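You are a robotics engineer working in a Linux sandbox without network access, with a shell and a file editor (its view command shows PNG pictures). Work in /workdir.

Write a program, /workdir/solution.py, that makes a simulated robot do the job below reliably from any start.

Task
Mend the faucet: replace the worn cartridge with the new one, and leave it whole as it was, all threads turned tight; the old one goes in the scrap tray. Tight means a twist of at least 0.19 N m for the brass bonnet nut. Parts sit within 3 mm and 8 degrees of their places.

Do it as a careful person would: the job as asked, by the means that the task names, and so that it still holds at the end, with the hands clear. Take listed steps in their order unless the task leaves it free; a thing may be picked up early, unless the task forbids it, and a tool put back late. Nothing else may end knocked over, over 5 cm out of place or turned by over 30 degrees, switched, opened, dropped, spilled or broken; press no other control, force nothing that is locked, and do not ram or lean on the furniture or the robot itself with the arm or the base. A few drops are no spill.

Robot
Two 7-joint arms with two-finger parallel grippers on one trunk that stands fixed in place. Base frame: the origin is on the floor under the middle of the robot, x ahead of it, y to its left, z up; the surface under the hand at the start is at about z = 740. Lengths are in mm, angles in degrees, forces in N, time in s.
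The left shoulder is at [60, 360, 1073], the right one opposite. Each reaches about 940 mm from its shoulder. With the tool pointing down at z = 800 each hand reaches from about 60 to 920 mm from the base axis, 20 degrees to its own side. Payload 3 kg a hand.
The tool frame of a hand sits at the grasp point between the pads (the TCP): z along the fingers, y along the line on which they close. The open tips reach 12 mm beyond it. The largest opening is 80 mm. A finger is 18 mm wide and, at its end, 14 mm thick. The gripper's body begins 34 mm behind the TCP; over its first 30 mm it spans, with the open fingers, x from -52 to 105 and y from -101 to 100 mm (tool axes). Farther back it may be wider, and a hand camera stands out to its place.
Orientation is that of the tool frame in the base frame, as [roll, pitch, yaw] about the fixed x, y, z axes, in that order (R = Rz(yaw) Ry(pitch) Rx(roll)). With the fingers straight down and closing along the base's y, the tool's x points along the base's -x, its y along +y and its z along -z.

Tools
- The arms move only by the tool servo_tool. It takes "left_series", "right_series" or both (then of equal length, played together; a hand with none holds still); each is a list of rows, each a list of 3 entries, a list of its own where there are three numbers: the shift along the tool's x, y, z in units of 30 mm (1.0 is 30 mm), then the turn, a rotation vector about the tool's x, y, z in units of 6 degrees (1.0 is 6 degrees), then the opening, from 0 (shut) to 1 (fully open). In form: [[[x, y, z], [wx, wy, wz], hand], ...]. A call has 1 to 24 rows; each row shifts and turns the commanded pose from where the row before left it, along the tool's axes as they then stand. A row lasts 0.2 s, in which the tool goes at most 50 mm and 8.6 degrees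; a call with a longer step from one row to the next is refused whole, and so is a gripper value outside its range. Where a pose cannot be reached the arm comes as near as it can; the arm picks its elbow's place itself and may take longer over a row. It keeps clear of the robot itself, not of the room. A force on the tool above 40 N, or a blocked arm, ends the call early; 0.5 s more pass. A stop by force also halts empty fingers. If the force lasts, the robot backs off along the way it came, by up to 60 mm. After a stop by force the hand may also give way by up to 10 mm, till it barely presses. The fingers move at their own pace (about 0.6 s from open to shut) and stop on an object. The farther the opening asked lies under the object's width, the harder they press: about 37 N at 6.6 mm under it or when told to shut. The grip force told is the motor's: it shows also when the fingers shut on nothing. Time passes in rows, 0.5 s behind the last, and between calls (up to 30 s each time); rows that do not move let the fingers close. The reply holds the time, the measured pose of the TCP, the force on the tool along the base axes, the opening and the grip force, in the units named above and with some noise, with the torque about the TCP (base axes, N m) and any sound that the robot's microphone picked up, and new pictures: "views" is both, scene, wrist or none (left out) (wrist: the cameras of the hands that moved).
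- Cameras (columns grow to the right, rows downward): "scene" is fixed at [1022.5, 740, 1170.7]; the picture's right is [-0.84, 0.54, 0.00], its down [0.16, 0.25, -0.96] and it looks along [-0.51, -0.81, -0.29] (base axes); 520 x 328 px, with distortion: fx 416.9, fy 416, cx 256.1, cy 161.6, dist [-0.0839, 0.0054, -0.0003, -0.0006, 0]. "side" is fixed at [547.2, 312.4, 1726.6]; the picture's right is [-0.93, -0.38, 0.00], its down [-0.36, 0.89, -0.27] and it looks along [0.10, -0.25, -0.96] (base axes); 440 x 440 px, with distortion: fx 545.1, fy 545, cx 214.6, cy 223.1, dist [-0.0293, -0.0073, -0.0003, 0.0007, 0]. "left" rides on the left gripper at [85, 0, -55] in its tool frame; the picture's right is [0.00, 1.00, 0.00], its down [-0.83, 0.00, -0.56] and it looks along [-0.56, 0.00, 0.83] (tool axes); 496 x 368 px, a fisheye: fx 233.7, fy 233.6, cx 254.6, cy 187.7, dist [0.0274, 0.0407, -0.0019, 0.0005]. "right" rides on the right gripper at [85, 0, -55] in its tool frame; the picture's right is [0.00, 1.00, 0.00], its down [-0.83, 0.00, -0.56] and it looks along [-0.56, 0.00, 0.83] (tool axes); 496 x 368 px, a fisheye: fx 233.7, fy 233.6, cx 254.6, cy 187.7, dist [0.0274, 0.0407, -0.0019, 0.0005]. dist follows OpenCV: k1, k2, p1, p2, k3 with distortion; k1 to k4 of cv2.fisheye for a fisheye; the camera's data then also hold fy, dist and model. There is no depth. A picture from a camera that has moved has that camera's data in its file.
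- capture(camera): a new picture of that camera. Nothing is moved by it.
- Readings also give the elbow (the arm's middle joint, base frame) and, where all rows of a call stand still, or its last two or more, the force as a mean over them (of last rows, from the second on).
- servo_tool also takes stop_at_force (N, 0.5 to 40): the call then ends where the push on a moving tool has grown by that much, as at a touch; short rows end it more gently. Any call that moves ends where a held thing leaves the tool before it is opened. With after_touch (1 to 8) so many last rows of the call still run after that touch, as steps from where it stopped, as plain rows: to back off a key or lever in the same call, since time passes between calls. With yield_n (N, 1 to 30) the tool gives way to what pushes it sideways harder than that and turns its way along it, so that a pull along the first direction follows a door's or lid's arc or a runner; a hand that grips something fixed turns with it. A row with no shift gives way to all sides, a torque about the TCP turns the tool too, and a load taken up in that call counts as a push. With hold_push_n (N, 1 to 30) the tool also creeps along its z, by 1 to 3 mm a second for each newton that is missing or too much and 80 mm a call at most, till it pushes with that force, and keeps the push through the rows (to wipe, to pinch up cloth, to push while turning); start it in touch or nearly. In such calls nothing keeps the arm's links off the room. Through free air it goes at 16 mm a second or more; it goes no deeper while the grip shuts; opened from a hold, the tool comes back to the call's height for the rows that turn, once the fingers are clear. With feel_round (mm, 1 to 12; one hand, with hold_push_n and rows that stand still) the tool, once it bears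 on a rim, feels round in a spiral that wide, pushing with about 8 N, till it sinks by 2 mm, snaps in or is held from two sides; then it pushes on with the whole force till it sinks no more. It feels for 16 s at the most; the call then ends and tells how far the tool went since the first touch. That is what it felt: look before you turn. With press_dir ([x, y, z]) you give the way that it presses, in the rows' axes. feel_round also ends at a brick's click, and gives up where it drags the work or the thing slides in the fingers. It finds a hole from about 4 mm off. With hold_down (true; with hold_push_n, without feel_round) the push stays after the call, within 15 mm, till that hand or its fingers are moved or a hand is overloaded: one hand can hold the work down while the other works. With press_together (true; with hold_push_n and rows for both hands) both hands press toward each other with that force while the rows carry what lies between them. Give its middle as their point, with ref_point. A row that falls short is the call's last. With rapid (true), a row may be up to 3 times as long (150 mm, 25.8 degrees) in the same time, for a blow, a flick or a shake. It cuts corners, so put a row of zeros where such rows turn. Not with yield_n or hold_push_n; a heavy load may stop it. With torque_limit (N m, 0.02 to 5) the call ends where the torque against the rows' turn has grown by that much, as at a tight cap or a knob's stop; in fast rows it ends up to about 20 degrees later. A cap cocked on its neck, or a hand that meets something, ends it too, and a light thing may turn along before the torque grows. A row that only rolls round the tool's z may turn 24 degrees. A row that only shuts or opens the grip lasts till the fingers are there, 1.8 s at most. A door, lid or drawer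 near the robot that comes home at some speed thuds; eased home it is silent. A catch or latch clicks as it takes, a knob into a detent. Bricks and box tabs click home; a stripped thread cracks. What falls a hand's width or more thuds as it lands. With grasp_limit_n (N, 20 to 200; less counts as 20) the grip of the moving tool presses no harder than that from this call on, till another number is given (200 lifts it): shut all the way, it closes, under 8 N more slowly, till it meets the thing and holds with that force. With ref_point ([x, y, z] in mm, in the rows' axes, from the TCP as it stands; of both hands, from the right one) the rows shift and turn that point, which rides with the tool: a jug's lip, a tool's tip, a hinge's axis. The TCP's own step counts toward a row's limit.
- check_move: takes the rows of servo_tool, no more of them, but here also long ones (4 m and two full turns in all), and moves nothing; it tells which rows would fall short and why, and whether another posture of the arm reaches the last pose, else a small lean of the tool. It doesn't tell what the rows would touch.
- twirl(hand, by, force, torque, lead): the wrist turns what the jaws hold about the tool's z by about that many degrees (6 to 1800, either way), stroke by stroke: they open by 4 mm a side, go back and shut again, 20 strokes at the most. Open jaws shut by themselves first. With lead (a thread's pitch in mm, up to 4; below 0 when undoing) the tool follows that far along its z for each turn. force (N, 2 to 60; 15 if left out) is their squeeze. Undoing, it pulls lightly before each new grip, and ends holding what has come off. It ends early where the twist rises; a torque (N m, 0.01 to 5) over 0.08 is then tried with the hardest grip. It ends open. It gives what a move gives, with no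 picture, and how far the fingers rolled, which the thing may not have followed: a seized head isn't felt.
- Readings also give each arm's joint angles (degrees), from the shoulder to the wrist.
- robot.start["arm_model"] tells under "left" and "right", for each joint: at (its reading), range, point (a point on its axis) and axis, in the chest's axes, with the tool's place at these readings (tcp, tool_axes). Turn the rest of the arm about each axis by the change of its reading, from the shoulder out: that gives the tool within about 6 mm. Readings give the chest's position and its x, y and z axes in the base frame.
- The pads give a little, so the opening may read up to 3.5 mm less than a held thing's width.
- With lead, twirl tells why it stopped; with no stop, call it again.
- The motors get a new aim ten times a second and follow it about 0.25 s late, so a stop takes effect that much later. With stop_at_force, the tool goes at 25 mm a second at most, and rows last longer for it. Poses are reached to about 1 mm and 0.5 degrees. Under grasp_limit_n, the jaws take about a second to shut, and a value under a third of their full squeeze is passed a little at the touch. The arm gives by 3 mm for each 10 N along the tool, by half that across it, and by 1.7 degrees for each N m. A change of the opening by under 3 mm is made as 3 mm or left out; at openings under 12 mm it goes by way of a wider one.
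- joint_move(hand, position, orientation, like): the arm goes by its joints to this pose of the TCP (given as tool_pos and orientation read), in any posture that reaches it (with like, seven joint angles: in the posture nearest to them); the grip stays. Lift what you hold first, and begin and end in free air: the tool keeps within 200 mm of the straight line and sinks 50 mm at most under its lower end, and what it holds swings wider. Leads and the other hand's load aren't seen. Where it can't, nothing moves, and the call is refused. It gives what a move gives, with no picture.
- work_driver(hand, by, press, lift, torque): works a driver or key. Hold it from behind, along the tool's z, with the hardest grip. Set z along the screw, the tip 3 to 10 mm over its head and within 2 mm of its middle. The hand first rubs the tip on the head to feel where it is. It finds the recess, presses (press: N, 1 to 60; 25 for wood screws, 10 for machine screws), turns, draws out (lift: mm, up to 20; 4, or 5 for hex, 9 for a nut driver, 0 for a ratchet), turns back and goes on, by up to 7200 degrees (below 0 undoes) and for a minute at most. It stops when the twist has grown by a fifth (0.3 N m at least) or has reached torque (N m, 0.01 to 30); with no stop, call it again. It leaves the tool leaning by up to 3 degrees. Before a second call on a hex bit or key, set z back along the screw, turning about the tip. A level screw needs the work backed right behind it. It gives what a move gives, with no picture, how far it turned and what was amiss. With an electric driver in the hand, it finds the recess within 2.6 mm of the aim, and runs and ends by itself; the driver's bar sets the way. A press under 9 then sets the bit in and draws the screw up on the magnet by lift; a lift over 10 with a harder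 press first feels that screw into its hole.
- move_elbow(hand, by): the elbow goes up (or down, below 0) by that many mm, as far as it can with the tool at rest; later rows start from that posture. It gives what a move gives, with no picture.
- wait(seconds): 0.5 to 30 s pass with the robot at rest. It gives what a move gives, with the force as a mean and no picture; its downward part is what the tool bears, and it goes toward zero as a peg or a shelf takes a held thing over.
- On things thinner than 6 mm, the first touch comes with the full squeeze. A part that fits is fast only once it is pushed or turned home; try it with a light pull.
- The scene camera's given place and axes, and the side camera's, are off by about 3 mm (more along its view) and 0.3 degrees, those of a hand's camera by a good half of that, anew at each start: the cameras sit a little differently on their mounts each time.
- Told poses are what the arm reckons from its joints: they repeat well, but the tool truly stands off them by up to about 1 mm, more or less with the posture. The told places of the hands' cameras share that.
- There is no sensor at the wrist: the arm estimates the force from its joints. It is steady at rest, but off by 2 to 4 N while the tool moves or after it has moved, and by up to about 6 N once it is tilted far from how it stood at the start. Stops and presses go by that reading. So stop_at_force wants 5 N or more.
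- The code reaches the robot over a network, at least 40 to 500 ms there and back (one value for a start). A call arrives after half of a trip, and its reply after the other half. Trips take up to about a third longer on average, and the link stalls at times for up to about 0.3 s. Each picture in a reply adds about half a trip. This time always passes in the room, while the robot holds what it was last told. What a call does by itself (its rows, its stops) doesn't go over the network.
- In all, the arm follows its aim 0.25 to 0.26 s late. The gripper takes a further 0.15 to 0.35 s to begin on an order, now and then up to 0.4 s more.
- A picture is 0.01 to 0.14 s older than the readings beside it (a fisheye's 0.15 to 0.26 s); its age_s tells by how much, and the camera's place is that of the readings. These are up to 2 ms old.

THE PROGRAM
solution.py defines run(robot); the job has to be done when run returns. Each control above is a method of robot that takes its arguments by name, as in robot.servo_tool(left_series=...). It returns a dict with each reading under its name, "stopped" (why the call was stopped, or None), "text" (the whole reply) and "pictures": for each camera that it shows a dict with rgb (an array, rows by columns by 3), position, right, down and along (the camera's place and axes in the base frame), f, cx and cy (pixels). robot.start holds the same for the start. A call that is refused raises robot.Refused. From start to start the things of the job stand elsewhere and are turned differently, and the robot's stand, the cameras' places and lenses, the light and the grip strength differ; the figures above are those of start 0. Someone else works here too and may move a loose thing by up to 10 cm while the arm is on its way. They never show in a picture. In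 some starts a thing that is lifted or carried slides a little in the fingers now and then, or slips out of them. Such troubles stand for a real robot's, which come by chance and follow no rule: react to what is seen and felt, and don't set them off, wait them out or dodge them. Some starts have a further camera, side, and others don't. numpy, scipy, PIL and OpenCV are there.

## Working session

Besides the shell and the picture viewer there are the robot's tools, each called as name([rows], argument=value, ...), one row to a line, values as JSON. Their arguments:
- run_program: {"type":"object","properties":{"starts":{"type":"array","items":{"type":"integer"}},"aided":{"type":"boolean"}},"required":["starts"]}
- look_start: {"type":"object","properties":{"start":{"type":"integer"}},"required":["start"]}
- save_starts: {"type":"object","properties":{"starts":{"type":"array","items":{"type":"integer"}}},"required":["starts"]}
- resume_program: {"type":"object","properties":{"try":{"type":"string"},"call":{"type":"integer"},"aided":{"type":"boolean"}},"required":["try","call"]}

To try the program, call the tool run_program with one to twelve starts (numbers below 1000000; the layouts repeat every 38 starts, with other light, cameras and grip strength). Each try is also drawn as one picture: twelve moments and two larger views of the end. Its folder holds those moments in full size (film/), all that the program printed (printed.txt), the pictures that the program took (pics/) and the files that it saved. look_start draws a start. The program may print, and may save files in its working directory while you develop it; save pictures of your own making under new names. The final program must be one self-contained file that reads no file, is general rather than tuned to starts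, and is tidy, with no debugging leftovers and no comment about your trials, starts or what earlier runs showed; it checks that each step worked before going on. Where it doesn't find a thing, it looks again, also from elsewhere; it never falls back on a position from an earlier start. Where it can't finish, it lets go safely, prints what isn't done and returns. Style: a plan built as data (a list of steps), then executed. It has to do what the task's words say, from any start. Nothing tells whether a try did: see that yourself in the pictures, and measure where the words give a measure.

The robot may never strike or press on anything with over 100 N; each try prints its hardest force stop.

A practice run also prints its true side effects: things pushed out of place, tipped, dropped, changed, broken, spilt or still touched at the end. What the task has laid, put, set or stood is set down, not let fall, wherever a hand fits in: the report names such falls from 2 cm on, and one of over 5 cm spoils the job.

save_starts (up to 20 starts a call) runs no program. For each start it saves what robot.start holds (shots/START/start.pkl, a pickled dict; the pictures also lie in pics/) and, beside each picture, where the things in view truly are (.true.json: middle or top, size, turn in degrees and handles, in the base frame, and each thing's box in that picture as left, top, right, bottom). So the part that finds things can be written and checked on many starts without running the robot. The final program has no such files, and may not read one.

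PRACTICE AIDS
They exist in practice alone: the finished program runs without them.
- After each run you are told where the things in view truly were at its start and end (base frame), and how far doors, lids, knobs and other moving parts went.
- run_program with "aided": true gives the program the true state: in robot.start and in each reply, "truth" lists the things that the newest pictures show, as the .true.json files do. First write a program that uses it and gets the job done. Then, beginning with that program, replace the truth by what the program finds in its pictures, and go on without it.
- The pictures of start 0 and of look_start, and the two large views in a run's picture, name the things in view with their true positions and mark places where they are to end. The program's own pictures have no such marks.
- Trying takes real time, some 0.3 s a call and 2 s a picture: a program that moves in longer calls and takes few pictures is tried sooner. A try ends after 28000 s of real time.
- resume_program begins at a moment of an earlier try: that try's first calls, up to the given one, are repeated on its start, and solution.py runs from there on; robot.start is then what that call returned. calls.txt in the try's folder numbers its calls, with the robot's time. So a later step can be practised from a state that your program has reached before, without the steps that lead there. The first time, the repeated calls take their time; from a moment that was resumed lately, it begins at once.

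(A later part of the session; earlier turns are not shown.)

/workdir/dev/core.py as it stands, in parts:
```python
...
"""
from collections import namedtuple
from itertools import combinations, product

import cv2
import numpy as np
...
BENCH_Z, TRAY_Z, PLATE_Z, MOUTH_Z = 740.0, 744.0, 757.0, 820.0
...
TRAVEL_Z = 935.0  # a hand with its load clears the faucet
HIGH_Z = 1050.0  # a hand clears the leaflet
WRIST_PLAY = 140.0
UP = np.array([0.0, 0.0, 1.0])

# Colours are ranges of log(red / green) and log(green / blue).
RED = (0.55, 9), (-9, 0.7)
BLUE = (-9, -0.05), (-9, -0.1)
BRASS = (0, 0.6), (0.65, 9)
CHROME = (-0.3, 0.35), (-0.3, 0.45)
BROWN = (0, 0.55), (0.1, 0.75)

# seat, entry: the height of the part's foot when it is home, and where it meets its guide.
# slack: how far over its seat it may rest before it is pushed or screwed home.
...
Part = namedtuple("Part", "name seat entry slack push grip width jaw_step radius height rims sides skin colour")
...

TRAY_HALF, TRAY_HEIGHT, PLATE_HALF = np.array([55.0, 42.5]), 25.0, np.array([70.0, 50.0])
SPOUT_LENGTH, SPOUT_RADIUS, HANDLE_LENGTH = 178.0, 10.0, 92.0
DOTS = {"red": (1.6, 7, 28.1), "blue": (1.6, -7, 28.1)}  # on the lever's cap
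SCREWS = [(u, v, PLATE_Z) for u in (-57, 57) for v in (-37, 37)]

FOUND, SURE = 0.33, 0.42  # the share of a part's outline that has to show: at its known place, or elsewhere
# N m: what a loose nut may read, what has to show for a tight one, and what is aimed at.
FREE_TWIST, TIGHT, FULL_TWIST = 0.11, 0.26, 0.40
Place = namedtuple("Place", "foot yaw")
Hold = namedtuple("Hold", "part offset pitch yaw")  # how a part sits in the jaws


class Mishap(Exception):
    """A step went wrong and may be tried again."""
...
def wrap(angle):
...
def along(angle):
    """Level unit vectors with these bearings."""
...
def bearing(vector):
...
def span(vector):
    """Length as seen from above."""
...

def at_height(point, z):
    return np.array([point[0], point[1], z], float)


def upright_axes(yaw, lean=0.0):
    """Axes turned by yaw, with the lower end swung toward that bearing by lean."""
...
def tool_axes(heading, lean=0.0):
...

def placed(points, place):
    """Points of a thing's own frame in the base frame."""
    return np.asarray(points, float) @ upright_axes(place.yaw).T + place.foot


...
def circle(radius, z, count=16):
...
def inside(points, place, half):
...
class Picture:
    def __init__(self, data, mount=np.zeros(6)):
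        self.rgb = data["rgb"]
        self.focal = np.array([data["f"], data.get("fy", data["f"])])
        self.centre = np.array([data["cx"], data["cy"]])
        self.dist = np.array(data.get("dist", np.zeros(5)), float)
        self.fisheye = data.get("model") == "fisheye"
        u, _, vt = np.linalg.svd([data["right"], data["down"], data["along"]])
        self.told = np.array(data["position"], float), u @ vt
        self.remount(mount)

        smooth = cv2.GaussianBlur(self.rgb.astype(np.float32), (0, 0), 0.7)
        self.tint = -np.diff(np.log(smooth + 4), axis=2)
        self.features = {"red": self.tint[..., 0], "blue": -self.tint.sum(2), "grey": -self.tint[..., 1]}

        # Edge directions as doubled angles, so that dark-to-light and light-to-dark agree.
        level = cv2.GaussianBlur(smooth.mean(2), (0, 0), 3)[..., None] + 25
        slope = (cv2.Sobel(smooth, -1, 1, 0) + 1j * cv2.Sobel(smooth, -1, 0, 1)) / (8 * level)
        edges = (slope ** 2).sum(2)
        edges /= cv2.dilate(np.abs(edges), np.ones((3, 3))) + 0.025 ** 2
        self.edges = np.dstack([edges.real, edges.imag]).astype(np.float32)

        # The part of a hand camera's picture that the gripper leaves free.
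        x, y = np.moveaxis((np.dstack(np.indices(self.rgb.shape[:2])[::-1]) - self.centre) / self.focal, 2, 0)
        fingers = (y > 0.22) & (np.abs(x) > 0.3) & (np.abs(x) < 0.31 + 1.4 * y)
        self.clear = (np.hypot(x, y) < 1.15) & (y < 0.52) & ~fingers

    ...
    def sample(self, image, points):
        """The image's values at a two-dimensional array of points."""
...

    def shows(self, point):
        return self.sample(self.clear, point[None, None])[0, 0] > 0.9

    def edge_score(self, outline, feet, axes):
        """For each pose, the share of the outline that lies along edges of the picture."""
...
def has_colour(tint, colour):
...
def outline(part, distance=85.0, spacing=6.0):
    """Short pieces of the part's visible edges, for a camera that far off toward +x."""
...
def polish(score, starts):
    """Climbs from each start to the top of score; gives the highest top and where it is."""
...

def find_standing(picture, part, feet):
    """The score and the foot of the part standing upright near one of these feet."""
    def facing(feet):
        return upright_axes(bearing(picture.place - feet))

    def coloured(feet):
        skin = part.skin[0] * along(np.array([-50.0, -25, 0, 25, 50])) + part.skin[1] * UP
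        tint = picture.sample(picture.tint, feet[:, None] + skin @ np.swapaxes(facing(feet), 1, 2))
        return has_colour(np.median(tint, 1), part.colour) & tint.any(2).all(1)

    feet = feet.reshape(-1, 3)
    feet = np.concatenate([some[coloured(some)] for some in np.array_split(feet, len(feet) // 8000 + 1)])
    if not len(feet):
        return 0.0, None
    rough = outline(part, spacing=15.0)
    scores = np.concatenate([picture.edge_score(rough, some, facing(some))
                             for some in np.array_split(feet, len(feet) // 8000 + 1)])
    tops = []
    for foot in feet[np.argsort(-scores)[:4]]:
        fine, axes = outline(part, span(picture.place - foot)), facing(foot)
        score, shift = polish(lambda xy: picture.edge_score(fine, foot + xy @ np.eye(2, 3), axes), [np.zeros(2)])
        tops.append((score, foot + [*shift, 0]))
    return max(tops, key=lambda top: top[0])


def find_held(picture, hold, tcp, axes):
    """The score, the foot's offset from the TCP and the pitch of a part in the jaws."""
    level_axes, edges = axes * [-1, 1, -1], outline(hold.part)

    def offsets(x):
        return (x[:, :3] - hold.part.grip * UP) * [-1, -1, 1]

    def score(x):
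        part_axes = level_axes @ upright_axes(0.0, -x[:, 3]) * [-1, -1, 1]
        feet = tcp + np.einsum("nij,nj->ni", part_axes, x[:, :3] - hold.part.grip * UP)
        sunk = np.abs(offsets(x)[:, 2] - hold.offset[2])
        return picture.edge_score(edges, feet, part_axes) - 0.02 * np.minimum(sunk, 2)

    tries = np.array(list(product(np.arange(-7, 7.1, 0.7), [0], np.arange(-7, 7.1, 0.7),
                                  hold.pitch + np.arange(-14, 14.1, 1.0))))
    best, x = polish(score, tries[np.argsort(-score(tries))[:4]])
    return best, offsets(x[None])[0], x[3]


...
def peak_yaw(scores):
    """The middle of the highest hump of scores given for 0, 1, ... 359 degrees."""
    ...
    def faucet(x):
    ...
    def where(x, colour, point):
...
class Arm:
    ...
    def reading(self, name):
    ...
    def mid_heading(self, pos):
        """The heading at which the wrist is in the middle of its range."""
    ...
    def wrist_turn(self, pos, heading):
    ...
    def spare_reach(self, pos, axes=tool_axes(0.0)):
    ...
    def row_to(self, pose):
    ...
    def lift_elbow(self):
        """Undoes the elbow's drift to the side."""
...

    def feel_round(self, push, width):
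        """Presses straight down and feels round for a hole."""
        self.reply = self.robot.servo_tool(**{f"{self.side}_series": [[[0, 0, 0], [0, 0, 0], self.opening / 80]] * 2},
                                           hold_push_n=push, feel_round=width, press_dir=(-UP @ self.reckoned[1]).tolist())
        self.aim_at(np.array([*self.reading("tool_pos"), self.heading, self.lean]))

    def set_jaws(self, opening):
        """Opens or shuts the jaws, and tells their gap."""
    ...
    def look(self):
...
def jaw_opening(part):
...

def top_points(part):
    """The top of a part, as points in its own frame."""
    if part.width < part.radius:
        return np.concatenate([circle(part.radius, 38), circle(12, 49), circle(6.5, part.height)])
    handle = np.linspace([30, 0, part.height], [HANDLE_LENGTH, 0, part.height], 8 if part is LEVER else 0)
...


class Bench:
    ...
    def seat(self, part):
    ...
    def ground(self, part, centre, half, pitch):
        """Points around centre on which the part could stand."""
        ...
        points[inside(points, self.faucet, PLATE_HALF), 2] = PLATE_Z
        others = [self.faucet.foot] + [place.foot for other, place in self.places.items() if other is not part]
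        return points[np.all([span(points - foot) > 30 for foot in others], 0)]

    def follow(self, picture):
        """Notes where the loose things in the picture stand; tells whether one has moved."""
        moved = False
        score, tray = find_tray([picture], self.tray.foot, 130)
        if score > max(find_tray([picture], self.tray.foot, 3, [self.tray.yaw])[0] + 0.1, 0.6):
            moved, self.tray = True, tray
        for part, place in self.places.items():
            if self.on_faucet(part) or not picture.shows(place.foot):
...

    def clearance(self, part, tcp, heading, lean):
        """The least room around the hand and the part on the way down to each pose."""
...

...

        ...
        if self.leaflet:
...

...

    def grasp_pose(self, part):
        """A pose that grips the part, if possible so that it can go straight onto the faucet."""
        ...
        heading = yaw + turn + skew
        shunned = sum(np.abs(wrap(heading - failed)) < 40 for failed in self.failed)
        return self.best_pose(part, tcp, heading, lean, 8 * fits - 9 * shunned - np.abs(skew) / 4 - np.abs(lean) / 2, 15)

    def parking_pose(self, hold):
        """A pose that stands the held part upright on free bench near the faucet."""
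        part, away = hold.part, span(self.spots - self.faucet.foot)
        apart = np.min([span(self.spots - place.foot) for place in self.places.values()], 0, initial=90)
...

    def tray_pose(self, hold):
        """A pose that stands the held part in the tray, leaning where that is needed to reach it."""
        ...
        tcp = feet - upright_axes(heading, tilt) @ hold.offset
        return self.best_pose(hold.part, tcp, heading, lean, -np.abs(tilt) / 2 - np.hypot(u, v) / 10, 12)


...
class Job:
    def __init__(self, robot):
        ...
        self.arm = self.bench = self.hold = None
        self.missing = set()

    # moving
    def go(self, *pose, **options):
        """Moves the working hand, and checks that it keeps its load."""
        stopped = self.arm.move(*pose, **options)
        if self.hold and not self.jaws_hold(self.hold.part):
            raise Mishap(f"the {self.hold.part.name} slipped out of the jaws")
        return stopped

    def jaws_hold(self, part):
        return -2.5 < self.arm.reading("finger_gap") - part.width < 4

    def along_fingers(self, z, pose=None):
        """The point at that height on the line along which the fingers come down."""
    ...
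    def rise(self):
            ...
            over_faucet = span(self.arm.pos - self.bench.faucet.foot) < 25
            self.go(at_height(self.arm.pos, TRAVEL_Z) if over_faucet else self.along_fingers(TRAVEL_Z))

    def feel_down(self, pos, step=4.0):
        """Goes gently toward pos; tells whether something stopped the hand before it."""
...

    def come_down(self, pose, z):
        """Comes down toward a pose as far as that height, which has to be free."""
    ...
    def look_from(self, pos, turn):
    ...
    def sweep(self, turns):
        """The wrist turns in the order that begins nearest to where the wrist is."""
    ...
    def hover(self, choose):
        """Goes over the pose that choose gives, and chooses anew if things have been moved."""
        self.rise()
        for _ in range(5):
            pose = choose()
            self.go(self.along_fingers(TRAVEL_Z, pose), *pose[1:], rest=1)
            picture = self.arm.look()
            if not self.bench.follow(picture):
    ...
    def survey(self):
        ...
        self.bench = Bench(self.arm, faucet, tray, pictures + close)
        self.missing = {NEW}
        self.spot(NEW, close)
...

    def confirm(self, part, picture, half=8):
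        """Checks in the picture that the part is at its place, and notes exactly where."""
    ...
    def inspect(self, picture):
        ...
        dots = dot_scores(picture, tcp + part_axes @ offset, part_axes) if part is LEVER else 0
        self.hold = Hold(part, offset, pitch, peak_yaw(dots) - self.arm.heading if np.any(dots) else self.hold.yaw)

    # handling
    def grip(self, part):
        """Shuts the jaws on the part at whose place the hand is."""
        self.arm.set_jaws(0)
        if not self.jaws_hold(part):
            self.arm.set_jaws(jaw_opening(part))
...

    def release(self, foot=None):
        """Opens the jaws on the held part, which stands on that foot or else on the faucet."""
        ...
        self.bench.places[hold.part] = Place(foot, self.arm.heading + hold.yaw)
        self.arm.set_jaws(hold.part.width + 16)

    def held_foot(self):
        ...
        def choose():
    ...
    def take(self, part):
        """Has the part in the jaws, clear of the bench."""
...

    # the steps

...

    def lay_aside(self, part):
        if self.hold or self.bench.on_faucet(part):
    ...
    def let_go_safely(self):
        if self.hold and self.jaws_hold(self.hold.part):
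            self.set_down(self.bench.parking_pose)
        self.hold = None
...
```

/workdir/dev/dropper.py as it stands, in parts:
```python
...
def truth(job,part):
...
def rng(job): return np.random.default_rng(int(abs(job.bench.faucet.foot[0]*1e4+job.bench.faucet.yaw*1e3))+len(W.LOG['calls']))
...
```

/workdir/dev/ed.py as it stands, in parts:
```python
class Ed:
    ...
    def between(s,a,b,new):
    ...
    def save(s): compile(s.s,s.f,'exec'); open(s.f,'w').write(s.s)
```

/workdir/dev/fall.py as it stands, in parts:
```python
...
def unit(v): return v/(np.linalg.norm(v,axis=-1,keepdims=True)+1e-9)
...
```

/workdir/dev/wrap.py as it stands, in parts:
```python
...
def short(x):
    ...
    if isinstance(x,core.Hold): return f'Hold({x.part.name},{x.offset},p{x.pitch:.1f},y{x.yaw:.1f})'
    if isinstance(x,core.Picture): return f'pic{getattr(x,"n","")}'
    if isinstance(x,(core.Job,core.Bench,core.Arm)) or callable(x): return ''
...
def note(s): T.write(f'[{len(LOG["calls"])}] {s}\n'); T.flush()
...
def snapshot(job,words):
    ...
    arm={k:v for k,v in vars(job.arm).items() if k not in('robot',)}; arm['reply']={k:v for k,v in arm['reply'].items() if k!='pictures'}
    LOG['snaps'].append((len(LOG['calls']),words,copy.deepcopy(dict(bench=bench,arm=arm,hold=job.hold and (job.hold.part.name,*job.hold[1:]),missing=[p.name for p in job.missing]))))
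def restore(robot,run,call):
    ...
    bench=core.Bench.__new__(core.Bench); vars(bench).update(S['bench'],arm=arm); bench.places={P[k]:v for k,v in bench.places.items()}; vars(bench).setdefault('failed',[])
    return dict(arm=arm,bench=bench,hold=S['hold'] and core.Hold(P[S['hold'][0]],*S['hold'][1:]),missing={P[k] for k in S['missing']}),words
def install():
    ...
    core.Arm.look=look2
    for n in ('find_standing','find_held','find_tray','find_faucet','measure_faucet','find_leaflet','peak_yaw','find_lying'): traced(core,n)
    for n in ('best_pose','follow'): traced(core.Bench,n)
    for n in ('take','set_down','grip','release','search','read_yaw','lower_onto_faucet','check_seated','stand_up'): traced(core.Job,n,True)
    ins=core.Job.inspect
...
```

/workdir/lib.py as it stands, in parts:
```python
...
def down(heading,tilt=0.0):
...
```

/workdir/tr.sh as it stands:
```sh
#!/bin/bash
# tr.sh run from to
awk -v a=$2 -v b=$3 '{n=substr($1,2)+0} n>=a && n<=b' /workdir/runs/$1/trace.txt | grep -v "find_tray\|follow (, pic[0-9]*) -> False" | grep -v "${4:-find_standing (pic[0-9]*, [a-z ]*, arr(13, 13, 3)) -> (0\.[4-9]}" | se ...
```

View /workdir/view/f.png

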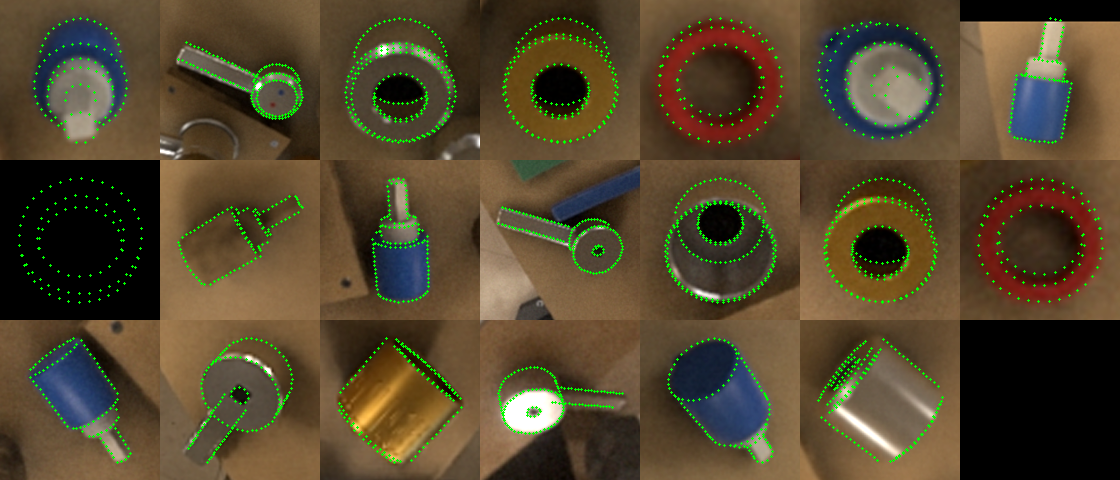

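```bash
cd /workdir; python - <<'E'
from dev.ed import Ed
e=Ed()
e.rep('''from collections import namedtuple
from itertools''','''from collections import namedtuple
from copy import copy
from functools import lru_cache
from itertools''')
e.rep('''WRIST_PLAY = 140.0
''','''WRIST_PLAY = 140.0
STEEP = 25.0  # a hand that leans more than this comes straight down, not along its fingers
''')
e.between('# seat, entry: the height','TRAY_HALF, TRAY_HEIGHT','''Part = namedtuple("Part", [
    "name", "radius", "height", "colour",
    "seat", "entry",  # the height of its foot when it is home, and where it meets its guide
    "slack", "push",  # how far over its seat it may rest, and the force that takes it home
    "grip", "width",  # where the jaws take it, over its foot, and their gap there
    "jaw_step",  # the turn from one way of gripping it to the next
    "waists",  # where the jaws take it when it lies on its side, and on its head
    "rights",  # the tilt from which it falls back onto its foot
    "profile",  # (radius, height) of the corners of its section
    "rims",  # (radius, height, first, last angle from the camera's side) of the edges that show upright
    "sides",  # (radius, from, to height) of the walls that show beside the jaws
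    "skin"])  # (radius, height) at which its colour shows

LEVER = Part("lever", 23, 42, CHROME, seat=861, entry=876, slack=6, push=12, grip=21, width=44.7, jaw_step=180,
             waists=(6, 7), rights=40, profile=((5, 0), (22.5, 0), (22.5, 24), (17.8, 28), (0, 28), (0, 15), (5, 15)),
             rims=((17.8, 28, 0, 180), (22.5, 24, 0, 180), (22.5, 0, 0, 65)), sides=((22.5, 1, 12),), skin=(13, 28))
DOME = Part("dome", 28, 48, CHROME, seat=810, entry=854, slack=8, push=26, grip=38, width=54.8, jaw_step=15,
            waists=(31, 15), rights=33,
            profile=((27, 0), (28, 0), (28, 44.5), (24.8, 48), (13.5, 48), (13.5, 45), (26, 45)),
            rims=((13.5, 48, 0, 180), (24.8, 48, 0, 180), (28, 44.5, 0, 180), (28, 0, 0, 65)),
            sides=((28, 1, 28),), skin=(19, 48))
NUT = Part("nut", 25, 42, BRASS, seat=812, entry=840, slack=7.5, push=0, grip=32, width=47.6, jaw_step=15,
           waists=(27, 14), rights=33,
           profile=((20.5, 0), (24.8, 0), (24.8, 39), (23.7, 41), (12.5, 41), (12.5, 37), (20.5, 37)),
           rims=((12.5, 41, 0, 180), (23.7, 41, 0, 180), (24.8, 0, 0, 65)), sides=((24.8, 1, 22),), skin=(18, 41))
RING = Part("ring", 17, 9, RED, seat=840, entry=851, slack=4, push=0, grip=14.5, width=32.7, jaw_step=15,
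            waists=(6, 2), rights=60, profile=((12, 0), (17, 0), (17, 8.3), (12, 8.3)),
            rims=((12, 8.3, 0, 180), (17, 8.3, 0, 180), (17, 0, 0, 65), (12, 0, 115, 180)), sides=(), skin=(14.5, 8.3))
NEW = Part("new cartridge", 20, 74, BLUE, seat=802, entry=820, slack=11, push=26, grip=64, width=9, jaw_step=90,
           waists=(30, 14), rights=16,
           profile=((0, 0), (17.3, 0), (17.3, 38), (11.8, 38), (11.8, 48.5), (5.3, 48.5), (5.3, 74), (0, 74)),
           rims=((17.3, 0.5, 0, 65), (17.3, 38, 0, 110), (11.8, 48.5, 0, 90), (11.8, 38, 0, 65)),
           sides=((17.3, 1, 38), (11.8, 40, 48)), skin=(17.3, 28))
WORN = NEW._replace(name="worn cartridge", colour=BROWN)

''')
e.rep('''SPOUT_LENGTH, SPOUT_RADIUS, HANDLE_LENGTH = 178.0, 10.0, 92.0
''','''SPOUT_LENGTH, SPOUT_RADIUS, HANDLE_LENGTH = 178.0, 10.0, 92.0
HANDLE = np.linspace([[26, -8, 26], [26, 8, 26]], [[90, -8, 37], [90, 8, 37]], 20).reshape(-1, 3)  # its long edges
''')
e.rep('''Hold = namedtuple("Hold", "part offset pitch yaw")  # how a part sits in the jaws
''','''Pose = namedtuple("Pose", "middle axes")  # of a part that may lie any way
# How a part sits in the jaws: its foot from the TCP, the lean at which it is upright, its yaw from the heading.
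Hold = namedtuple("Hold", "part offset pitch yaw width")
''')
e.rep('''def at_height(point, z):''','''def unit(vector):
    return vector / (np.linalg.norm(vector, axis=-1, keepdims=True) + 1e-9)


def at_height(point, z):''')
e.rep('''def placed(points, place):''','''def way_up(heading, lean):
    """How a hand in this posture goes when it rises by one millimetre."""
    back = upright_axes(heading, lean * (np.abs(lean) < STEEP))[..., 2]
    return back / back[..., 2:]


def middle_height(part):
    return max(z for _, z in part.profile) / 2


def extent(part, height, tilt):
    """How far the part, tilted so, reaches under the point at that height on its axis."""
    (radius, z), tilt = np.transpose(part.profile), np.radians(tilt)[..., None]
    return (radius * np.abs(np.sin(tilt)) + (height - z) * np.cos(tilt)).max(-1)


def hand_extent(lean):
    """How high the TCP has to stay over the bench, for the finger tips and for the gripper's body."""
    sin, cos = np.abs(np.sin(np.radians(lean))), np.cos(np.radians(lean))
    return np.maximum(12 * cos + 9 * sin + 1.5, np.where(lean > 0, 98, 53) * sin - 45 * cos + 11)


def in_batches(function, *arrays, size=8000):
    return np.concatenate([function(*(a[at:at + size] for a in arrays)) for at in range(0, len(arrays[0]), size)])


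def placed(points, place):''')
e.between('def find_standing(','def find_held(','''def distinct_best(scores, points, apart, count):
    """The indices of the best scores whose points lie apart."""
    for _ in range(count):
        best = scores.argmax()
        scores = np.where(np.linalg.norm(points - points[best], axis=1) < apart, -1, scores)
        yield best


def find_standing(picture, part, feet):
    """The score and the foot of the part standing upright near one of these feet."""
    def facing(feet):
        return upright_axes(bearing(picture.place - feet))

    def coloured(feet):
        skin = part.skin[0] * along(np.array([-50.0, -25, 0, 25, 50])) + part.skin[1] * UP
        tint = picture.sample(picture.tint, feet[:, None] + skin @ np.swapaxes(facing(feet), 1, 2))
        return has_colour(np.median(tint, 1), part.colour) & tint.any(2).all(1)

    feet = feet.reshape(-1, 3)
    feet = feet[in_batches(coloured, feet)]
    if not len(feet):
        return 0.0, None
    rough, tops = outline(part, spacing=15.0), []
    scores = in_batches(lambda some: picture.edge_score(rough, some, facing(some)), feet)
    for foot in feet[list(distinct_best(scores, feet, 1.2, 6))]:
        fine, axes = outline(part, span(picture.place - foot)), facing(foot)
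        score, shift = polish(lambda xy: picture.edge_score(fine, foot + xy @ np.eye(2, 3), axes), [np.zeros(2)])
        tops.append((score, foot + [*shift, 0]))
    return max(tops, key=lambda top: top[0])


@lru_cache(None)
def silhouette(part, angle, spacing):
    """Short pieces of the edges, about the part's middle, that show from that far off its axis toward +x."""
    profile, middle = np.array(part.profile, float), middle_height(part) * UP
    eye, points, ways = middle + 240 * upright_axes(180.0, angle)[:, 2], [], []
    for (radius, z), (next_radius, next_z) in zip(profile, np.roll(profile, -1, 0)):
        angles = np.linspace(0, 360, round(2 * np.pi * radius / spacing), endpoint=False)
        points.append(radius * along(angles) + z * UP)
        ways.append(along(angles + 90))
        for sign in (1, -1) if next_radius == radius < eye[0] else ():
            heights = np.arange(z + spacing / 2, next_z, spacing)[:, None]
            points.append(radius * along(sign * np.degrees(np.arccos(radius / eye[0]))) + heights * UP)
            ways.append(np.ones_like(heights) * UP)
    points, ways = np.concatenate(points), np.concatenate(ways)
    sight = unit(eye - points)
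    paths = np.float32(10 * (points[:, None] + sight[:, None] * np.arange(1.5, 80, 0.5)[:, None]))
    section = cv2.erode(cv2.fillPoly(np.zeros((800, 300), np.uint8), [np.int32(10 * profile + [0, 5])], 1), np.ones((5, 5)))
    hidden = cv2.remap(section, span(paths), paths[..., 2] + 5, cv2.INTER_NEAREST).any(1)
    shown = ~hidden & (np.abs((sight * ways).sum(1)) < 0.85)
    return points[shown] - middle, points[shown] - middle + 0.1 * ways[shown]


def pose_scores(pictures, part, middles, axes, spacing, with_handle=False):
    """For each pose, the share of the part's edges that shows in the pictures which have it in view."""
    total, views, ups = 0, 0.5, axes[:, :, 2]
    for picture in pictures:
        sight = unit(picture.place - middles)
        cos = (sight * ups).sum(1)
        ahead = unit(sight - cos[:, None] * ups)
        facing, angles = np.stack([ahead, np.cross(ups, ahead), ups], -1), np.round(np.degrees(np.arccos(cos)) / 5) * 5
        shown, scores = picture.shows(middles), np.zeros(len(middles))
        for angle in np.unique(angles[shown]):
            some = shown & (angles == angle)
            scores[some] = picture.edge_score(silhouette(part, angle, spacing), middles[some], facing[some])
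        if with_handle:
            points = HANDLE - middle_height(part) * UP
            scores = 0.7 * scores + 0.3 * picture.edge_score((points, points + [0.1, 0, 0.017]), middles, axes)
        total, views = total + scores * shown, views + shown
    return total / views


def find_lying(pictures, part, ground):
    """The score and the pose of the part that rests any way up near one of these points."""
    def coloured(ground):
        probes = ground[:, None] + circle(0.75 * part.radius, min(part.radius, part.height), 8)
        shares = [has_colour(p.sample(p.tint, probes), part.colour).mean(1) * p.shows(ground) for p in pictures]
        return np.max(shares, 0) > 0.45

    def posed(x):
        return middle + 2 * x[:, :3], start @ Rotation.from_rotvec(5 * x[:, 3:], degrees=True).as_matrix()

    ground = ground[in_batches(coloured, ground)]
    if not len(ground):
        return 0.0, None
    on_side = product(range(0, 360, 15), (90, 109) if part.width < part.radius else (90,))
    yaws, tilts = np.array([(0, 0), (0, 180), *on_side], float).T
    middles = (ground[:, None] + extent(part, middle_height(part), tilts)[:, None] * UP).reshape(-1, 3)
    axes = np.tile(upright_axes(yaws, tilts), (len(ground), 1, 1))
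    scores, tops = in_batches(lambda *poses: pose_scores(pictures, part, *poses, 7.0), middles, axes), []
    for best in distinct_best(scores, np.hstack([middles, 15 * axes[:, :, 2]]), 8, 10):
        middle, rolled = middles[best], axes[best] @ upright_axes(np.arange(0.0, 360.0, 2.0))
        start = rolled[pose_scores(pictures, part, np.tile(middle, (len(rolled), 1)), rolled, 7.0, part is LEVER).argmax()]
        score, x = polish(lambda x: pose_scores(pictures, part, *posed(x), 3.0, part is LEVER), [np.zeros(6)])
        tops.append((score, Pose(*(a[0] for a in posed(x[None])))))
    return max(tops, key=lambda top: top[0])


''')
e.rep('''    def shows(self, point):
        return self.sample(self.clear, point[None, None])[0, 0] > 0.9
''','''    def shows(self, points):
        return self.sample(self.clear, points.reshape(-1, 1, 3)).reshape(points.shape[:-1]) > 0.9
''')
e.rep('''        self.clear = (np.hypot(x, y) < 1.15) & (y < 0.52) & ~fingers''','''        self.clear = np.float32((np.hypot(x, y) < 1.15) & (y < 0.52) & ~fingers)''')
e.rep('''    def feel_round(self, push, width):''','''    def can_reach(self, pos, heading, lean):
        """Asks the robot whether the hand gets over this pose upright, leans there and comes down."""
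        ghost, above = copy(self), at_height(pos, TRAVEL_Z)
        corners = np.array([[*self.pos, self.heading, self.lean], [*above, heading, 0], [*above, heading, lean],
                            [*pos, heading, lean]])
        poses = np.concatenate([np.linspace(a, b, 7)[1:] for a, b in zip(corners, corners[1:])])
        reply = self.robot.check_move(**{f"{self.side}_series": [ghost.row_to(pose) for pose in poses]})
        return "short" not in reply["text"]

    def feel_round(self, push, width):''')

# ---- bench
e.rep('''def top_points(part):''','''def hand_shape(opening):
    """Rounded boxes in the tool frame: from x, to x, half y, rounding, lower end."""
    return [(-4, 4, opening / 2 + 9, 5, 12), (-5, 5, opening / 2 + 21, 6, -6), (-32, 85, 81, 20, -34)]


def upright_shape(part):
    """The hand with an upright part between its open jaws."""
    handle = HANDLE_LENGTH - part.radius if part is LEVER else 0
    return hand_shape(jaw_opening(part)) + [(-handle, handle, 0, part.radius, part.grip)]


def top_points(part):''')
e.between('    def clearance(self, part','    def grasp_pose(','''    def clearance(self, part, shape, tcp, heading, lean):
        """The least room around the shape on its way down to each pose, and in the camera's view of the part."""
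        axes, obstacles = tool_axes(heading, lean), self.obstacles(part)
        if np.abs(lean).max() > STEEP:
            obstacles = np.concatenate([obstacles - depth * UP for depth in (0, 30, 60)])
            obstacles = obstacles[obstacles[:, 2] > BENCH_Z]

        def room(x, y, z, back, front, half, rounding, end):
            aside = np.hypot(x - np.clip(x, back, front), y - np.clip(y, -half, half)) - rounding
            return np.maximum(aside, z - end).min(1)

        def least_room(tcp, axes):
            local = np.moveaxis((obstacles - tcp[:, None]) @ axes, 2, 0)
            in_view = np.maximum(room(*local, 0, 45, 0, part.radius, part.grip - 28) + 12, 4)
            return np.min([room(*local, *box) for box in shape] + [in_view], 0)

        least = in_batches(least_room, tcp, axes, size=1000)
        if self.leaflet:
            point, normal = self.leaflet
            x, y, z = (normal @ axes).T
            for back, front, half, rounding, end in shape + [(0, 0, 0, 110, -200)]:
                nearest = np.minimum(back * x, front * x) - half * np.abs(y) - rounding * np.hypot(x, y) + end * z
                least = np.minimum(least, (tcp - point) @ normal + nearest)
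        return least

    def best_pose(self, part, shape, tcp, heading, lean, merit, wanted):
        """Of these poses the one that is reached, has the room wanted and has the most merit."""
        arm = self.arm
        turn, axes = arm.wrist_turn(tcp, heading), tool_axes(heading, lean)
        above = tcp + way_up(heading, lean) * (TRAVEL_Z - tcp[:, 2:])
        spare = np.minimum(arm.spare_reach(tcp, axes), arm.spare_reach(above, axes))
        spare = np.where(np.abs(lean) > STEEP, np.minimum(spare, arm.spare_reach(above)), spare)
        merit = merit - np.abs(turn) / 100 + np.minimum(spare, 15) / 3 + np.minimum(span(tcp - arm.shoulder) - 380, 0) / 10
        usable = (np.abs(turn) <= WRIST_PLAY) & (spare > 0) & np.isfinite(merit)
        if not usable.any():
            raise Mishap(f"there is no place for the {part.name} within reach")
        tcp, heading, lean, merit = (a[usable] for a in (tcp, arm.mid_heading(tcp) + turn, lean, merit))
        room = self.clearance(part, shape, tcp, heading, lean)
        merit = np.where(room > -5, merit + np.minimum(room, wanted) + 3 * np.minimum(room - 3, 0), -np.inf)
        while np.isfinite(merit.max()):
            best = merit.argmax()
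            if abs(lean[best]) < STEEP or arm.can_reach(tcp[best], heading[best], lean[best]):
                return tcp[best], heading[best], lean[best]
            merit[(np.abs(heading - heading[best]) < 20) & (lean / lean[best] > 0.9) & (span(tcp - tcp[best]) < 80)] = -np.inf
        raise Mishap(f"there is no room for the hand with the {part.name}")

    def shunned(self, heading):
        return sum(np.abs(wrap(heading - failed)) < 40 for failed in self.failed)

''')
e.rep('''        shunned = sum(np.abs(wrap(heading - failed)) < 40 for failed in self.failed)
        return self.best_pose(part, tcp, heading, lean, 8 * fits - 9 * shunned - np.abs(skew) / 4 - np.abs(lean) / 2, 15)
''','''        merit = 8 * fits - 9 * self.shunned(heading) - np.abs(skew) / 4 - np.abs(lean) / 2
        return self.best_pose(part, upright_shape(part), tcp, heading, lean, merit, 15)

    def lying_grasp(self, part, pose):
        """A pose that grips a fallen part across its axis and leans toward its top, and the hold that it gives."""
        heading, lean = np.array(list(product(range(0, 360, 3), range(-52, 33, 4))), float).T
        handle, _, up = pose.axes.T
        waist = part.waists[int(up[2] < -0.7)]
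        askew = np.abs(along(heading + 90) @ up) + (part is LEVER) * np.abs(along(heading) @ handle) / 2
        pitch = wrap(lean - np.degrees(np.arctan2(-along(heading) @ up, up[2])))
        back = np.maximum(extent(part, waist, 180 - pitch) - 29, 3)
        tcp = pose.middle + (waist - middle_height(part)) * up - back[:, None] * tool_axes(heading, lean)[..., 2]
        floor = pose.middle[2] - extent(part, middle_height(part), np.degrees(np.arccos(up[2])))
        possible = (askew < askew.min() + 0.15) & (back < 7) & (tcp[:, 2] > floor + hand_extent(lean))
        possible &= (part is not LEVER) | (np.abs(pitch) > 65) | (np.abs(pitch) < 20)
        left_over = np.maximum(np.maximum(pitch - 30, -50 - pitch), 5)
        merit = np.where(possible, -left_over / 2 - np.abs(lean) / 20 - 50 * askew - 9 * self.shunned(heading), -np.inf)
        width = 2 * max(radius for radius, _ in part.profile)
        grasp = self.best_pose(part, hand_shape(min(width + 23, 80)), tcp, heading, lean, merit, 10)
        best = np.argmin(np.abs(wrap(heading - grasp[1])) + np.abs(lean - grasp[2]))
        offset = -waist * UP + back[best] * tool_axes(0.0, pitch[best])[:, 2]
        return grasp, Hold(part, offset, pitch[best], 0.0, width)

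    def free_spots(self, radius):
        """Spots near the faucet with that much free bench round them, and their merit."""
        away = span(self.spots - self.faucet.foot)
        apart = np.min([span(self.spots - place.foot) for place in self.places.values()], 0, initial=90)
        merit = 7 * np.sqrt(np.clip(self.room - radius, 0, 40)) + apart / 2 - away / 12
        free = (self.room > radius + 10) & (away > 100) & (away < 300) & ~inside(self.spots, self.tray, TRAY_HALF)
        return self.spots[free], merit[free]
''')
e.between('        part, away = hold.part, span(','    def tray_pose(','''        spots, merit = self.free_spots(hold.part.radius)
        spot, turn = (a.ravel() for a in np.meshgrid(range(len(spots)), np.arange(-180.0, 180.0, 30.0)))
        heading = self.arm.heading + turn
        tcp = spots[spot] - upright_axes(heading) @ hold.offset
        return self.best_pose(hold.part, upright_shape(hold.part), tcp, heading, np.full(len(tcp), hold.pitch),
                              merit[spot] - np.abs(turn) / 60, 28)

    def tipping_pose(self, hold):
        """A pose on free bench from which a part gripped lying falls onto its foot, or else onto its side."""
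        part, leans = hold.part, np.arange(-56.0, 37.0, 2.0)
        tilts = np.abs(wrap(leans - hold.pitch))
        heights = extent(part, 0, tilts) - (upright_axes(0.0, leans - hold.pitch) @ hold.offset)[:, 2]
        miss = np.where(tilts < part.rights, np.maximum(tilts, part.rights / 3) - 100, np.abs(tilts - 90))
        best = np.argmin(np.where(heights > hand_extent(leans), miss + np.abs(leans) / 10, np.inf))
        spots, merit = self.free_spots(middle_height(part) + 5)
        spot, heading = (a.ravel() for a in np.meshgrid(range(len(spots)), np.arange(0.0, 360.0, 20.0)))
        tcp, lean = spots[spot] + heights[best] * UP, np.full(len(spot), leans[best])
        shape = hand_shape(hold.width + 16) + [(-15, 15, (part is LEVER) * (HANDLE_LENGTH - 20), 30, 30)]
        merit = merit[spot]
        if tilts[best] > part.rights:  # the next grip will lean toward its top
            again = np.full(len(spot), 28.0 if wrap(leans[best] - hold.pitch) > 0 else -45.0)
            merit = merit + np.minimum(self.clearance(part, shape, tcp, heading, again), 20)
            merit += np.minimum(self.arm.spare_reach(tcp, tool_axes(heading, again)) - 15, 0)
        return self.best_pose(part, shape, tcp, heading, lean, merit, 20)

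''')
e.rep('''        return self.best_pose(hold.part, tcp, heading, lean, -np.abs(tilt) / 2 - np.hypot(u, v) / 10, 12)''',
'''        merit = -np.abs(tilt) / 2 - np.hypot(u, v) / 10
        return self.best_pose(hold.part, upright_shape(hold.part), tcp, heading, lean, merit, 12)''')

# ---- job
e.rep('''        self.missing = set()
''','''        self.missing = {}  # parts that have to be looked for, and where they were last
''')
e.rep('''self.hold and not self.jaws_hold(self.hold.part):
            raise''','''self.hold and not self.jaws_hold(self.hold):
            raise''')
e.between('    def jaws_hold(self','    def feel_down(','''    def jaws_hold(self, hold):
        return -2.5 < self.arm.reading("finger_gap") - hold.width < 4.5

    def over(self, z, pose=None):
        """The point at that height on the line along which the hand comes down to a pose."""
        tcp, heading, lean = pose or (self.arm.pos, self.arm.heading, self.arm.lean)
        return tcp + way_up(heading, lean) * (z - tcp[2])

    def rise(self):
        if self.arm.pos[2] < TRAVEL_Z - 1:
            over_faucet = span(self.arm.pos - self.bench.faucet.foot) < 25
            self.go(at_height(self.arm.pos, TRAVEL_Z) if over_faucet else self.over(TRAVEL_Z))
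        if abs(self.arm.lean) > STEEP:
            self.go(lean=0.0)

    def travel(self, pose):
        """Goes over a pose, and leans far only there."""
        self.rise()
        if abs(pose[2]) > STEEP:
            self.go(self.over(TRAVEL_Z, pose), pose[1], 0.0)
        self.go(self.over(TRAVEL_Z, pose), *pose[1:], rest=1)

''')
e.s=e.s.replace('self.along_fingers(','self.over(')
e.rep('''        self.rise()
        for _ in range(5):
            pose = choose()
            self.go(self.over(TRAVEL_Z, pose), *pose[1:], rest=1)
''','''        self.rise()
        for _ in range(5):
            pose = choose()
            self.travel(pose)
''')
e.between('        self.missing = {NEW}','    def confirm(','''        ground = self.bench.ground(NEW, faucet.foot, 330, 2.0)
        score, foot = max((find_standing(picture, NEW, ground) for picture in close), key=lambda top: top[0])
        if score > SURE:
            self.bench.places[NEW] = Place(foot, None)
        else:
            self.missing[NEW] = faucet.foot

    def look_round(self, centre, z, back):
        """Pictures from four sides, with the hand that far back from centre."""
        self.rise()
        middle = self.arm.mid_heading(centre)
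        return [self.look_from(self.bench.off_leaflet(at_height(centre, z) - back * along(middle + turn)), turn)
                for turn in self.sweep((-135, -45, 45, 135))]

    def locate(self, part):
        """The pose of a missing part: looks where it was last, then from higher up and from all round."""
        bench, refuted = self.bench, []
        views = [(self.missing[part], TRAVEL_Z), (self.missing[part], HIGH_Z)]
        for centre, z in views + [(centre, HIGH_Z) for centre in bench.faucet.foot + circle(150, 0, 4)]:
            pictures = self.look_round(centre, z, 45 * (z < HIGH_Z))
            for _ in range(2):
                ground = bench.ground(part, centre, 200, 3.0)
                ground = ground[np.all([span(ground - point) > 25 for point in refuted + [np.full(3, 9e9)]], 0)]
                score, pose = find_lying(pictures, part, ground)
                if score < GLIMPSED:
                    break
                if z == HIGH_Z or span(pose.middle - centre) > 50:
                    guess = pose.middle
                    score, pose = find_lying(self.look_round(guess, TRAVEL_Z, 45), part, bench.ground(part, guess, 50, 2.0))
                    refuted.append(guess)
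                if score > FOUND:
                    self.missing[part] = pose.middle
                    return pose
                if z < HIGH_Z:
                    break
        raise Mishap(f"the {part.name} is not to be seen")

    def lose(self, part, why):
        self.missing[part] = self.bench.places.pop(part).foot
        raise Mishap(f"the {part.name} {why}")

''')
e.rep('''FOUND, SURE = 0.33, 0.42  # the share of a part's outline that has to show: at its known place, or elsewhere
''','''# The share of a part's outline that has to show: to be worth a look, at its known place, or elsewhere.
GLIMPSED, FOUND, SURE = 0.2, 0.33, 0.42
''')
e.rep('''        self.hold = Hold(part, offset, pitch, peak_yaw(dots) - self.arm.heading if np.any(dots) else self.hold.yaw)
''','''        yaw = peak_yaw(dots) - self.arm.heading if np.any(dots) else self.hold.yaw
        self.hold = self.hold._replace(offset=offset, pitch=pitch, yaw=yaw)
''')
e.between('''        self.arm.set_jaws(0)
        if not self.jaws_hold(part):''','    def release(','''        yaw = self.bench.places[part].yaw - self.arm.heading
        hold = Hold(part, -part.grip * UP, self.arm.lean, 90 * np.round(yaw / 90) if part.jaw_step == 90 else yaw, part.width)
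        self.arm.set_jaws(0)
        if not self.jaws_hold(hold):
            self.arm.set_jaws(jaw_opening(part))
            self.lose(part, "did not come between the jaws")
        del self.bench.places[part]
        self.hold = hold

''')
e.rep('''self.arm.set_jaws(hold.part.width + 16)''','''self.arm.set_jaws(hold.width + 16)''')
e.between('    # the steps','    def lay_aside(','''    def tip(self, part, pose):
        """Grips a fallen part, turns it toward upright as far as the bench allows and lets it down."""
        arm, bench = self.arm, self.bench
        grasp, hold = bench.lying_grasp(part, pose)
        bench.failed.append(grasp[1])
        arm.opening = min(hold.width + 23, 80)
        self.travel(grasp)
        self.come_down(grasp, grasp[0][2])
        arm.set_jaws(0)
        if self.jaws_hold(hold):
            self.hold = hold
            bench.failed.clear()
            self.let_down()
        else:
            arm.set_jaws(min(hold.width + 23, 80))

    def let_down(self):
        """Lets a part that was gripped lying settle on free bench."""
        self.rise()
        pose = self.hover(lambda: self.bench.tipping_pose(self.hold))[0]
        self.come_down(pose, pose[0][2] + 6)
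        self.feel_down(pose[0] - 5 * UP, step=1.5)
        hold, self.hold = self.hold, None
        self.missing[hold.part] = self.arm.pos
        self.arm.set_jaws(hold.width + 12)
        self.go(rest=5)

    def stand_up(self, part):
        """Finds a missing part, and tips it over till it stands on its foot."""
        for _ in range(8):
            middle, axes = pose = self.locate(part)
            if (abs(axes[2, 2]) if part is RING else axes[2, 2]) > 0.985:
                foot = middle - middle_height(part) * UP
                foot[2] = next((z for z in (BENCH_Z, TRAY_Z, PLATE_Z) if abs(z - foot[2]) < 2.5), foot[2])
                self.bench.places[part] = Place(foot, None if part.jaw_step > 15 else 0.0)
                del self.missing[part]
                return
            self.tip(part, pose)
        raise Mishap(f"the {part.name} does not stand up")

    # the steps

    def recover(self):
        """Frees the hand where it has to be, and has every part that was lost standing again."""
        hold = self.hold
        if hold and not self.jaws_hold(hold):
            self.missing[hold.part], self.hold = self.arm.pos, None
            self.arm.set_jaws(80)
        elif hold and hold.part in self.missing:
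            self.let_down()
        elif hold and span(self.held_foot() - self.bench.faucet.foot) < 15 and self.held_foot()[2] < hold.part.entry:
            self.release()
        for part in list(self.missing):
            self.stand_up(part)

''')
e.rep('''        if self.hold and self.jaws_hold(self.hold.part):
            self.set_down''','''        if self.hold and self.jaws_hold(self.hold):
            self.set_down''')
e.rep('''        others = [self.faucet.foot] + [place.foot for other, place in self.places.items() if other is not part]
        return points[np.all([span(points - foot) > 30 for foot in others], 0)]
''','''        others = [self.faucet.foot] + [place.foot for other, place in self.places.items() if other is not part]
        return points[np.all([span(points - foot) > 30 for foot in others], 0)]

    def off_leaflet(self, pos):
        """The position, raised till the hand can turn there clear of the leaflet."""
        if not self.leaflet:
            return pos
        point, normal = self.leaflet
        return at_height(pos, np.clip(pos[2] + (95 - (pos - point) @ normal) / normal[2], pos[2], HIGH_Z))
''')
e.save()
s=open('/workdir/dev/wrap.py').read()
s=s.replace("'find_lying')","'find_lying')").replace("('take','set_down','grip','release','search','read_yaw','lower_onto_faucet','check_seated','stand_up')","('take','set_down','grip','release','locate','read_yaw','lower_onto_faucet','check_seated','stand_up','tip','let_down')")
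s=s.replace("missing=[p.name for p in job.missing]","missing={p.name:v for p,v in job.missing.items()}").replace("missing={P[k] for k in S['missing']}","missing={P[k]:v for k,v in dict(S['missing']).items()}")
s=s.replace("    if isinstance(x,core.Picture): return","    if isinstance(x,core.Pose): return f'Pose({x.middle} tilt{np.degrees(np.arccos(x.axes[2,2])):.0f} top>{core.bearing(x.axes[:,2]):.0f} x{x.axes[:,0]})'\n    if isinstance(x,list) and len(x) and isinstance(x[0],tuple): return ''\n    if isinstance(x,core.Picture): return")
s=s.replace("for n in ('best_pose','follow')","for n in ('best_pose','follow','lying_grasp')")
open('/workdir/dev/wrap.py','w').write(s)
E
grep -n "along_fingers\|self.search\|self.spot(" dev/core.py
```

```text
(no output)
```

```bash
cd /workdir; python - <<'E'
from dev.ed import Ed
e=Ed()
e.between('    def locate(self, part):','    def lose(','''    def locate(self, part):
        """The pose of a missing part: looks where it was last, then from higher up and from all round."""
        bench, last, refuted = self.bench, self.missing[part], []
        on_faucet = bench.seat(part).foot + np.arange(0.0, 60.0, 2.0)[:, None] * UP

        def find(pictures, centre, half):
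            ground = np.concatenate([bench.ground(part, centre, half, 3.0, refuted), on_faucet[span(on_faucet - centre) < half]])
            return find_lying(pictures, part, ground)

        score, pose = find(self.look_round(last, TRAVEL_Z, 45), last, 120)
        if score > FOUND and span(pose.middle - last) < 50:
            return pose
        for centre in [last, *(bench.faucet.foot + circle(150, 0, 4))]:
            pictures = None
            for _ in range(3):
                if score > GLIMPSED:
                    guess = pose.middle
                    score, pose = find(self.look_round(guess, TRAVEL_Z, 45), guess, 50)
                    if score > FOUND:
                        return pose
                    refuted.append(guess)
                pictures = pictures or self.look_round(centre, HIGH_Z, 0)
                score, pose = find(pictures, centre, 240)
                if score < GLIMPSED:
                    break
        raise Mishap(f"the {part.name} is not to be seen")

''')
e.rep('''    def ground(self, part, centre, half, pitch):
        """Points around centre on which the part could stand."""''','''    def ground(self, part, centre, half, pitch, but=()):
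        """Points around centre on which the part could rest."""''')
e.rep('''others = [self.faucet.foot] + [place.foot''','''others = [self.faucet.foot, *but] + [place.foot''')
e.rep('''            middle, axes = pose = self.locate(part)
''','''            middle, axes = pose = self.locate(part)
            self.missing[part] = middle
''')
e.save()
E
cat >> dev/dropper.py <<'E'
def topple(job,part):
    job.take(part); R=rng(job); arm=job.arm; b=job.bench
    lean=float(R.choice([-75,-80,-130] if part is not LEVER else [-90,-135,-135])); z={-75:830,-80:840,-90:860,-130:960,-135:975}[lean]
    spots,merit=b.free_spots(30); spot,h=(a.ravel() for a in np.meshgrid(range(len(spots)),np.arange(0.,360,20)))
    tcp=spots[spot]*[1,1,0]+z*UP; axes=tool_axes(h,lean); side=np.abs(np.sin(np.radians(h-bearing(tcp-arm.shoulder))))
    ok=(np.abs(arm.wrist_turn(tcp,h))<90)&(arm.spare_reach(tcp,axes)>20)&(arm.spare_reach(at_height(tcp[0],0)*0+tcp*[1,1,0]+975*UP)>10)&(side>0.85)
    room=b.clearance(part,hand_shape(60)+[(0,0,0,75,-130)],tcp,h,np.full(len(h),lean)); m=np.where(ok,merit[spot]+2*np.minimum(room,25)+R.normal(0,3,len(h)),-1e9); i=m.argmax()
    h=arm.mid_heading(tcp[i])+arm.wrist_turn(tcp[i],h[i]); tcp=tcp[i]; W.note(f'TOPPLE {tcp} {h} {lean} room {room[i]} {m[i]}')
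    top=at_height(tcp,max(z,950)); job.go(top,h,0.)
    try: job.go(top,h,lean); job.go(tcp)
    except Mishap as e: W.note(f'lean cut {e}')
    job.hold=None; arm.set_jaws(80); job.go(top); job.go(top,h,0.); arm.lift_elbow(); job.go(at_height(tcp,935)); arm.look(); t=truth(job,part)
    say=lambda t:t and (t['centre'],t['tilt'])
    core.print(f'DROP {part.name} lean {lean} -> {say(t)}')
    if not t or t['centre'][2]<700: return
    job.missing[part]=tcp
    for k in range(3):
        try: job.recover(); break
        except Mishap as e: core.print(f'  mishap {e}')
    job.missing.pop(part,None); core.print(f'  END {say(truth(job,part))} est {b.places.get(part) and b.places[part].foot}')
E
cat > solution.py <<'E'
import sys; sys.path.insert(0,'/workdir/dev')
import wrap as W, dropper, core as C
def run(robot): W.run(robot,steps=1,extra=[('drop',dropper.topple,p) for p in (C.LEVER,C.NEW)])
E
```

```text
(no output)
```

run_program(starts=[9], aided=true)

```text
start 9: the program ran to its end; ended at 189 s after 105 calls; force stops 0; side effects: mixer cartridge on the floor; picture: runs/036_start9/film.png
truly, at the start (base frame, mm): new cartridge middle [510.0, -20.0, 777.0], turned -27.0 degrees; faucet lever middle [644.0, -35.0, 879.0], turned -135.0 degrees; chrome dome middle [619.0, -60.0, 834.0], turned -135.0 degrees; scrap tray top [717.0, 122.0, 744.0], turned -132.0 degrees; blue liner tile middle [745.0, 250.0, 748.0], turned -45.0 degrees; scrap tray middle [717.0, 122.0, 752.0], turned -132.0 degrees; green tile middle [764.0, 320.0, 745.0], turned -135.0 degrees; patterned tile middle [820.0, 264.0, 745.0], turned 45.0 degrees; green tile middle [820.0, 376.0, 745.0], turned -135.0 degrees; blue liner tile middle [841.0, 155.0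, 748.0], turned -45.0 degrees
truly, at the end (base frame, mm): new cartridge middle [203.0, -162.0, 16.0], turned -50.0 degrees; limit ring middle [619.0, -60.0, 845.0], turned -135.0 degrees; faucet lever middle [569.0, 31.0, 754.0], turned -132.0 degrees; brass bonnet nut middle [619.0, -60.0, 833.0], turned -135.0 degrees; chrome dome middle [619.0, -60.0, 834.0], turned -135.0 degrees; worn cartridge middle [620.0, -61.0, 839.0], turned -135.0 degrees; scrap tray top [717.0, 122.0, 744.0], turned -132.0 degrees; scrap tray middle [717.0, 122.0, 752.0], turned -132.0 degrees; faucet leaflet middle [927.0, -182.0, 873.0], turned -147.0 degrees
[42] DROP lever lean -90.0 -> ([569.0, 31.0, 754.0], 174)
[58]   mishap there is no room for the hand with the lever
[66]   mishap there is no room for the hand with the lever
[74]   mishap there is no room for the hand with the lever
[74]   END ([569.0, 31.0, 754.0], 174) est None
[105] DROP new cartridge lean -75.0 -> ([203.0, -162.0, 16.0], 90)
[105] The faucet is mended.
```

```bash
cd /workdir; ./tr.sh 036_start9 42 60 "mv[0-9]" | cut -c1-330; python - <<'E'
from dev.an import *
L=Run('036_start9').L
for name,k,rep in L['calls']:
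    if name=='check_move': print(rep['text'],list(rep)); break
E
```

```text
[42] PRINT DROP lever lean -90.0 -> ([569.0, 31.0, 754.0], 174)
[42] > stand_up (, lever)
[42] > locate (, lever)
[50] find_lying ((pic44, pic46, pic48, pic50), lever) -> (0.36, Pose([545.15   3.95 756.46] tilt177 top>81 x[0.62 0.78 0.04])) 4.7s
[58] find_lying ((pic52, pic54, pic56, pic58), lever) -> (0.41, Pose([545.44   4.43 756.1 ] tilt178 top>79 x[0.63 0.78 0.02])) 2.0s
[58] > tip (, lever, Pose([545.44   4.43 756.1 ] tilt178 top>79 x[0.63 0.78 0.02]))
[58] PRINT   mishap there is no room for the hand with the lever
[58] > stand_up (, lever)
[58] > locate (, lever)
```

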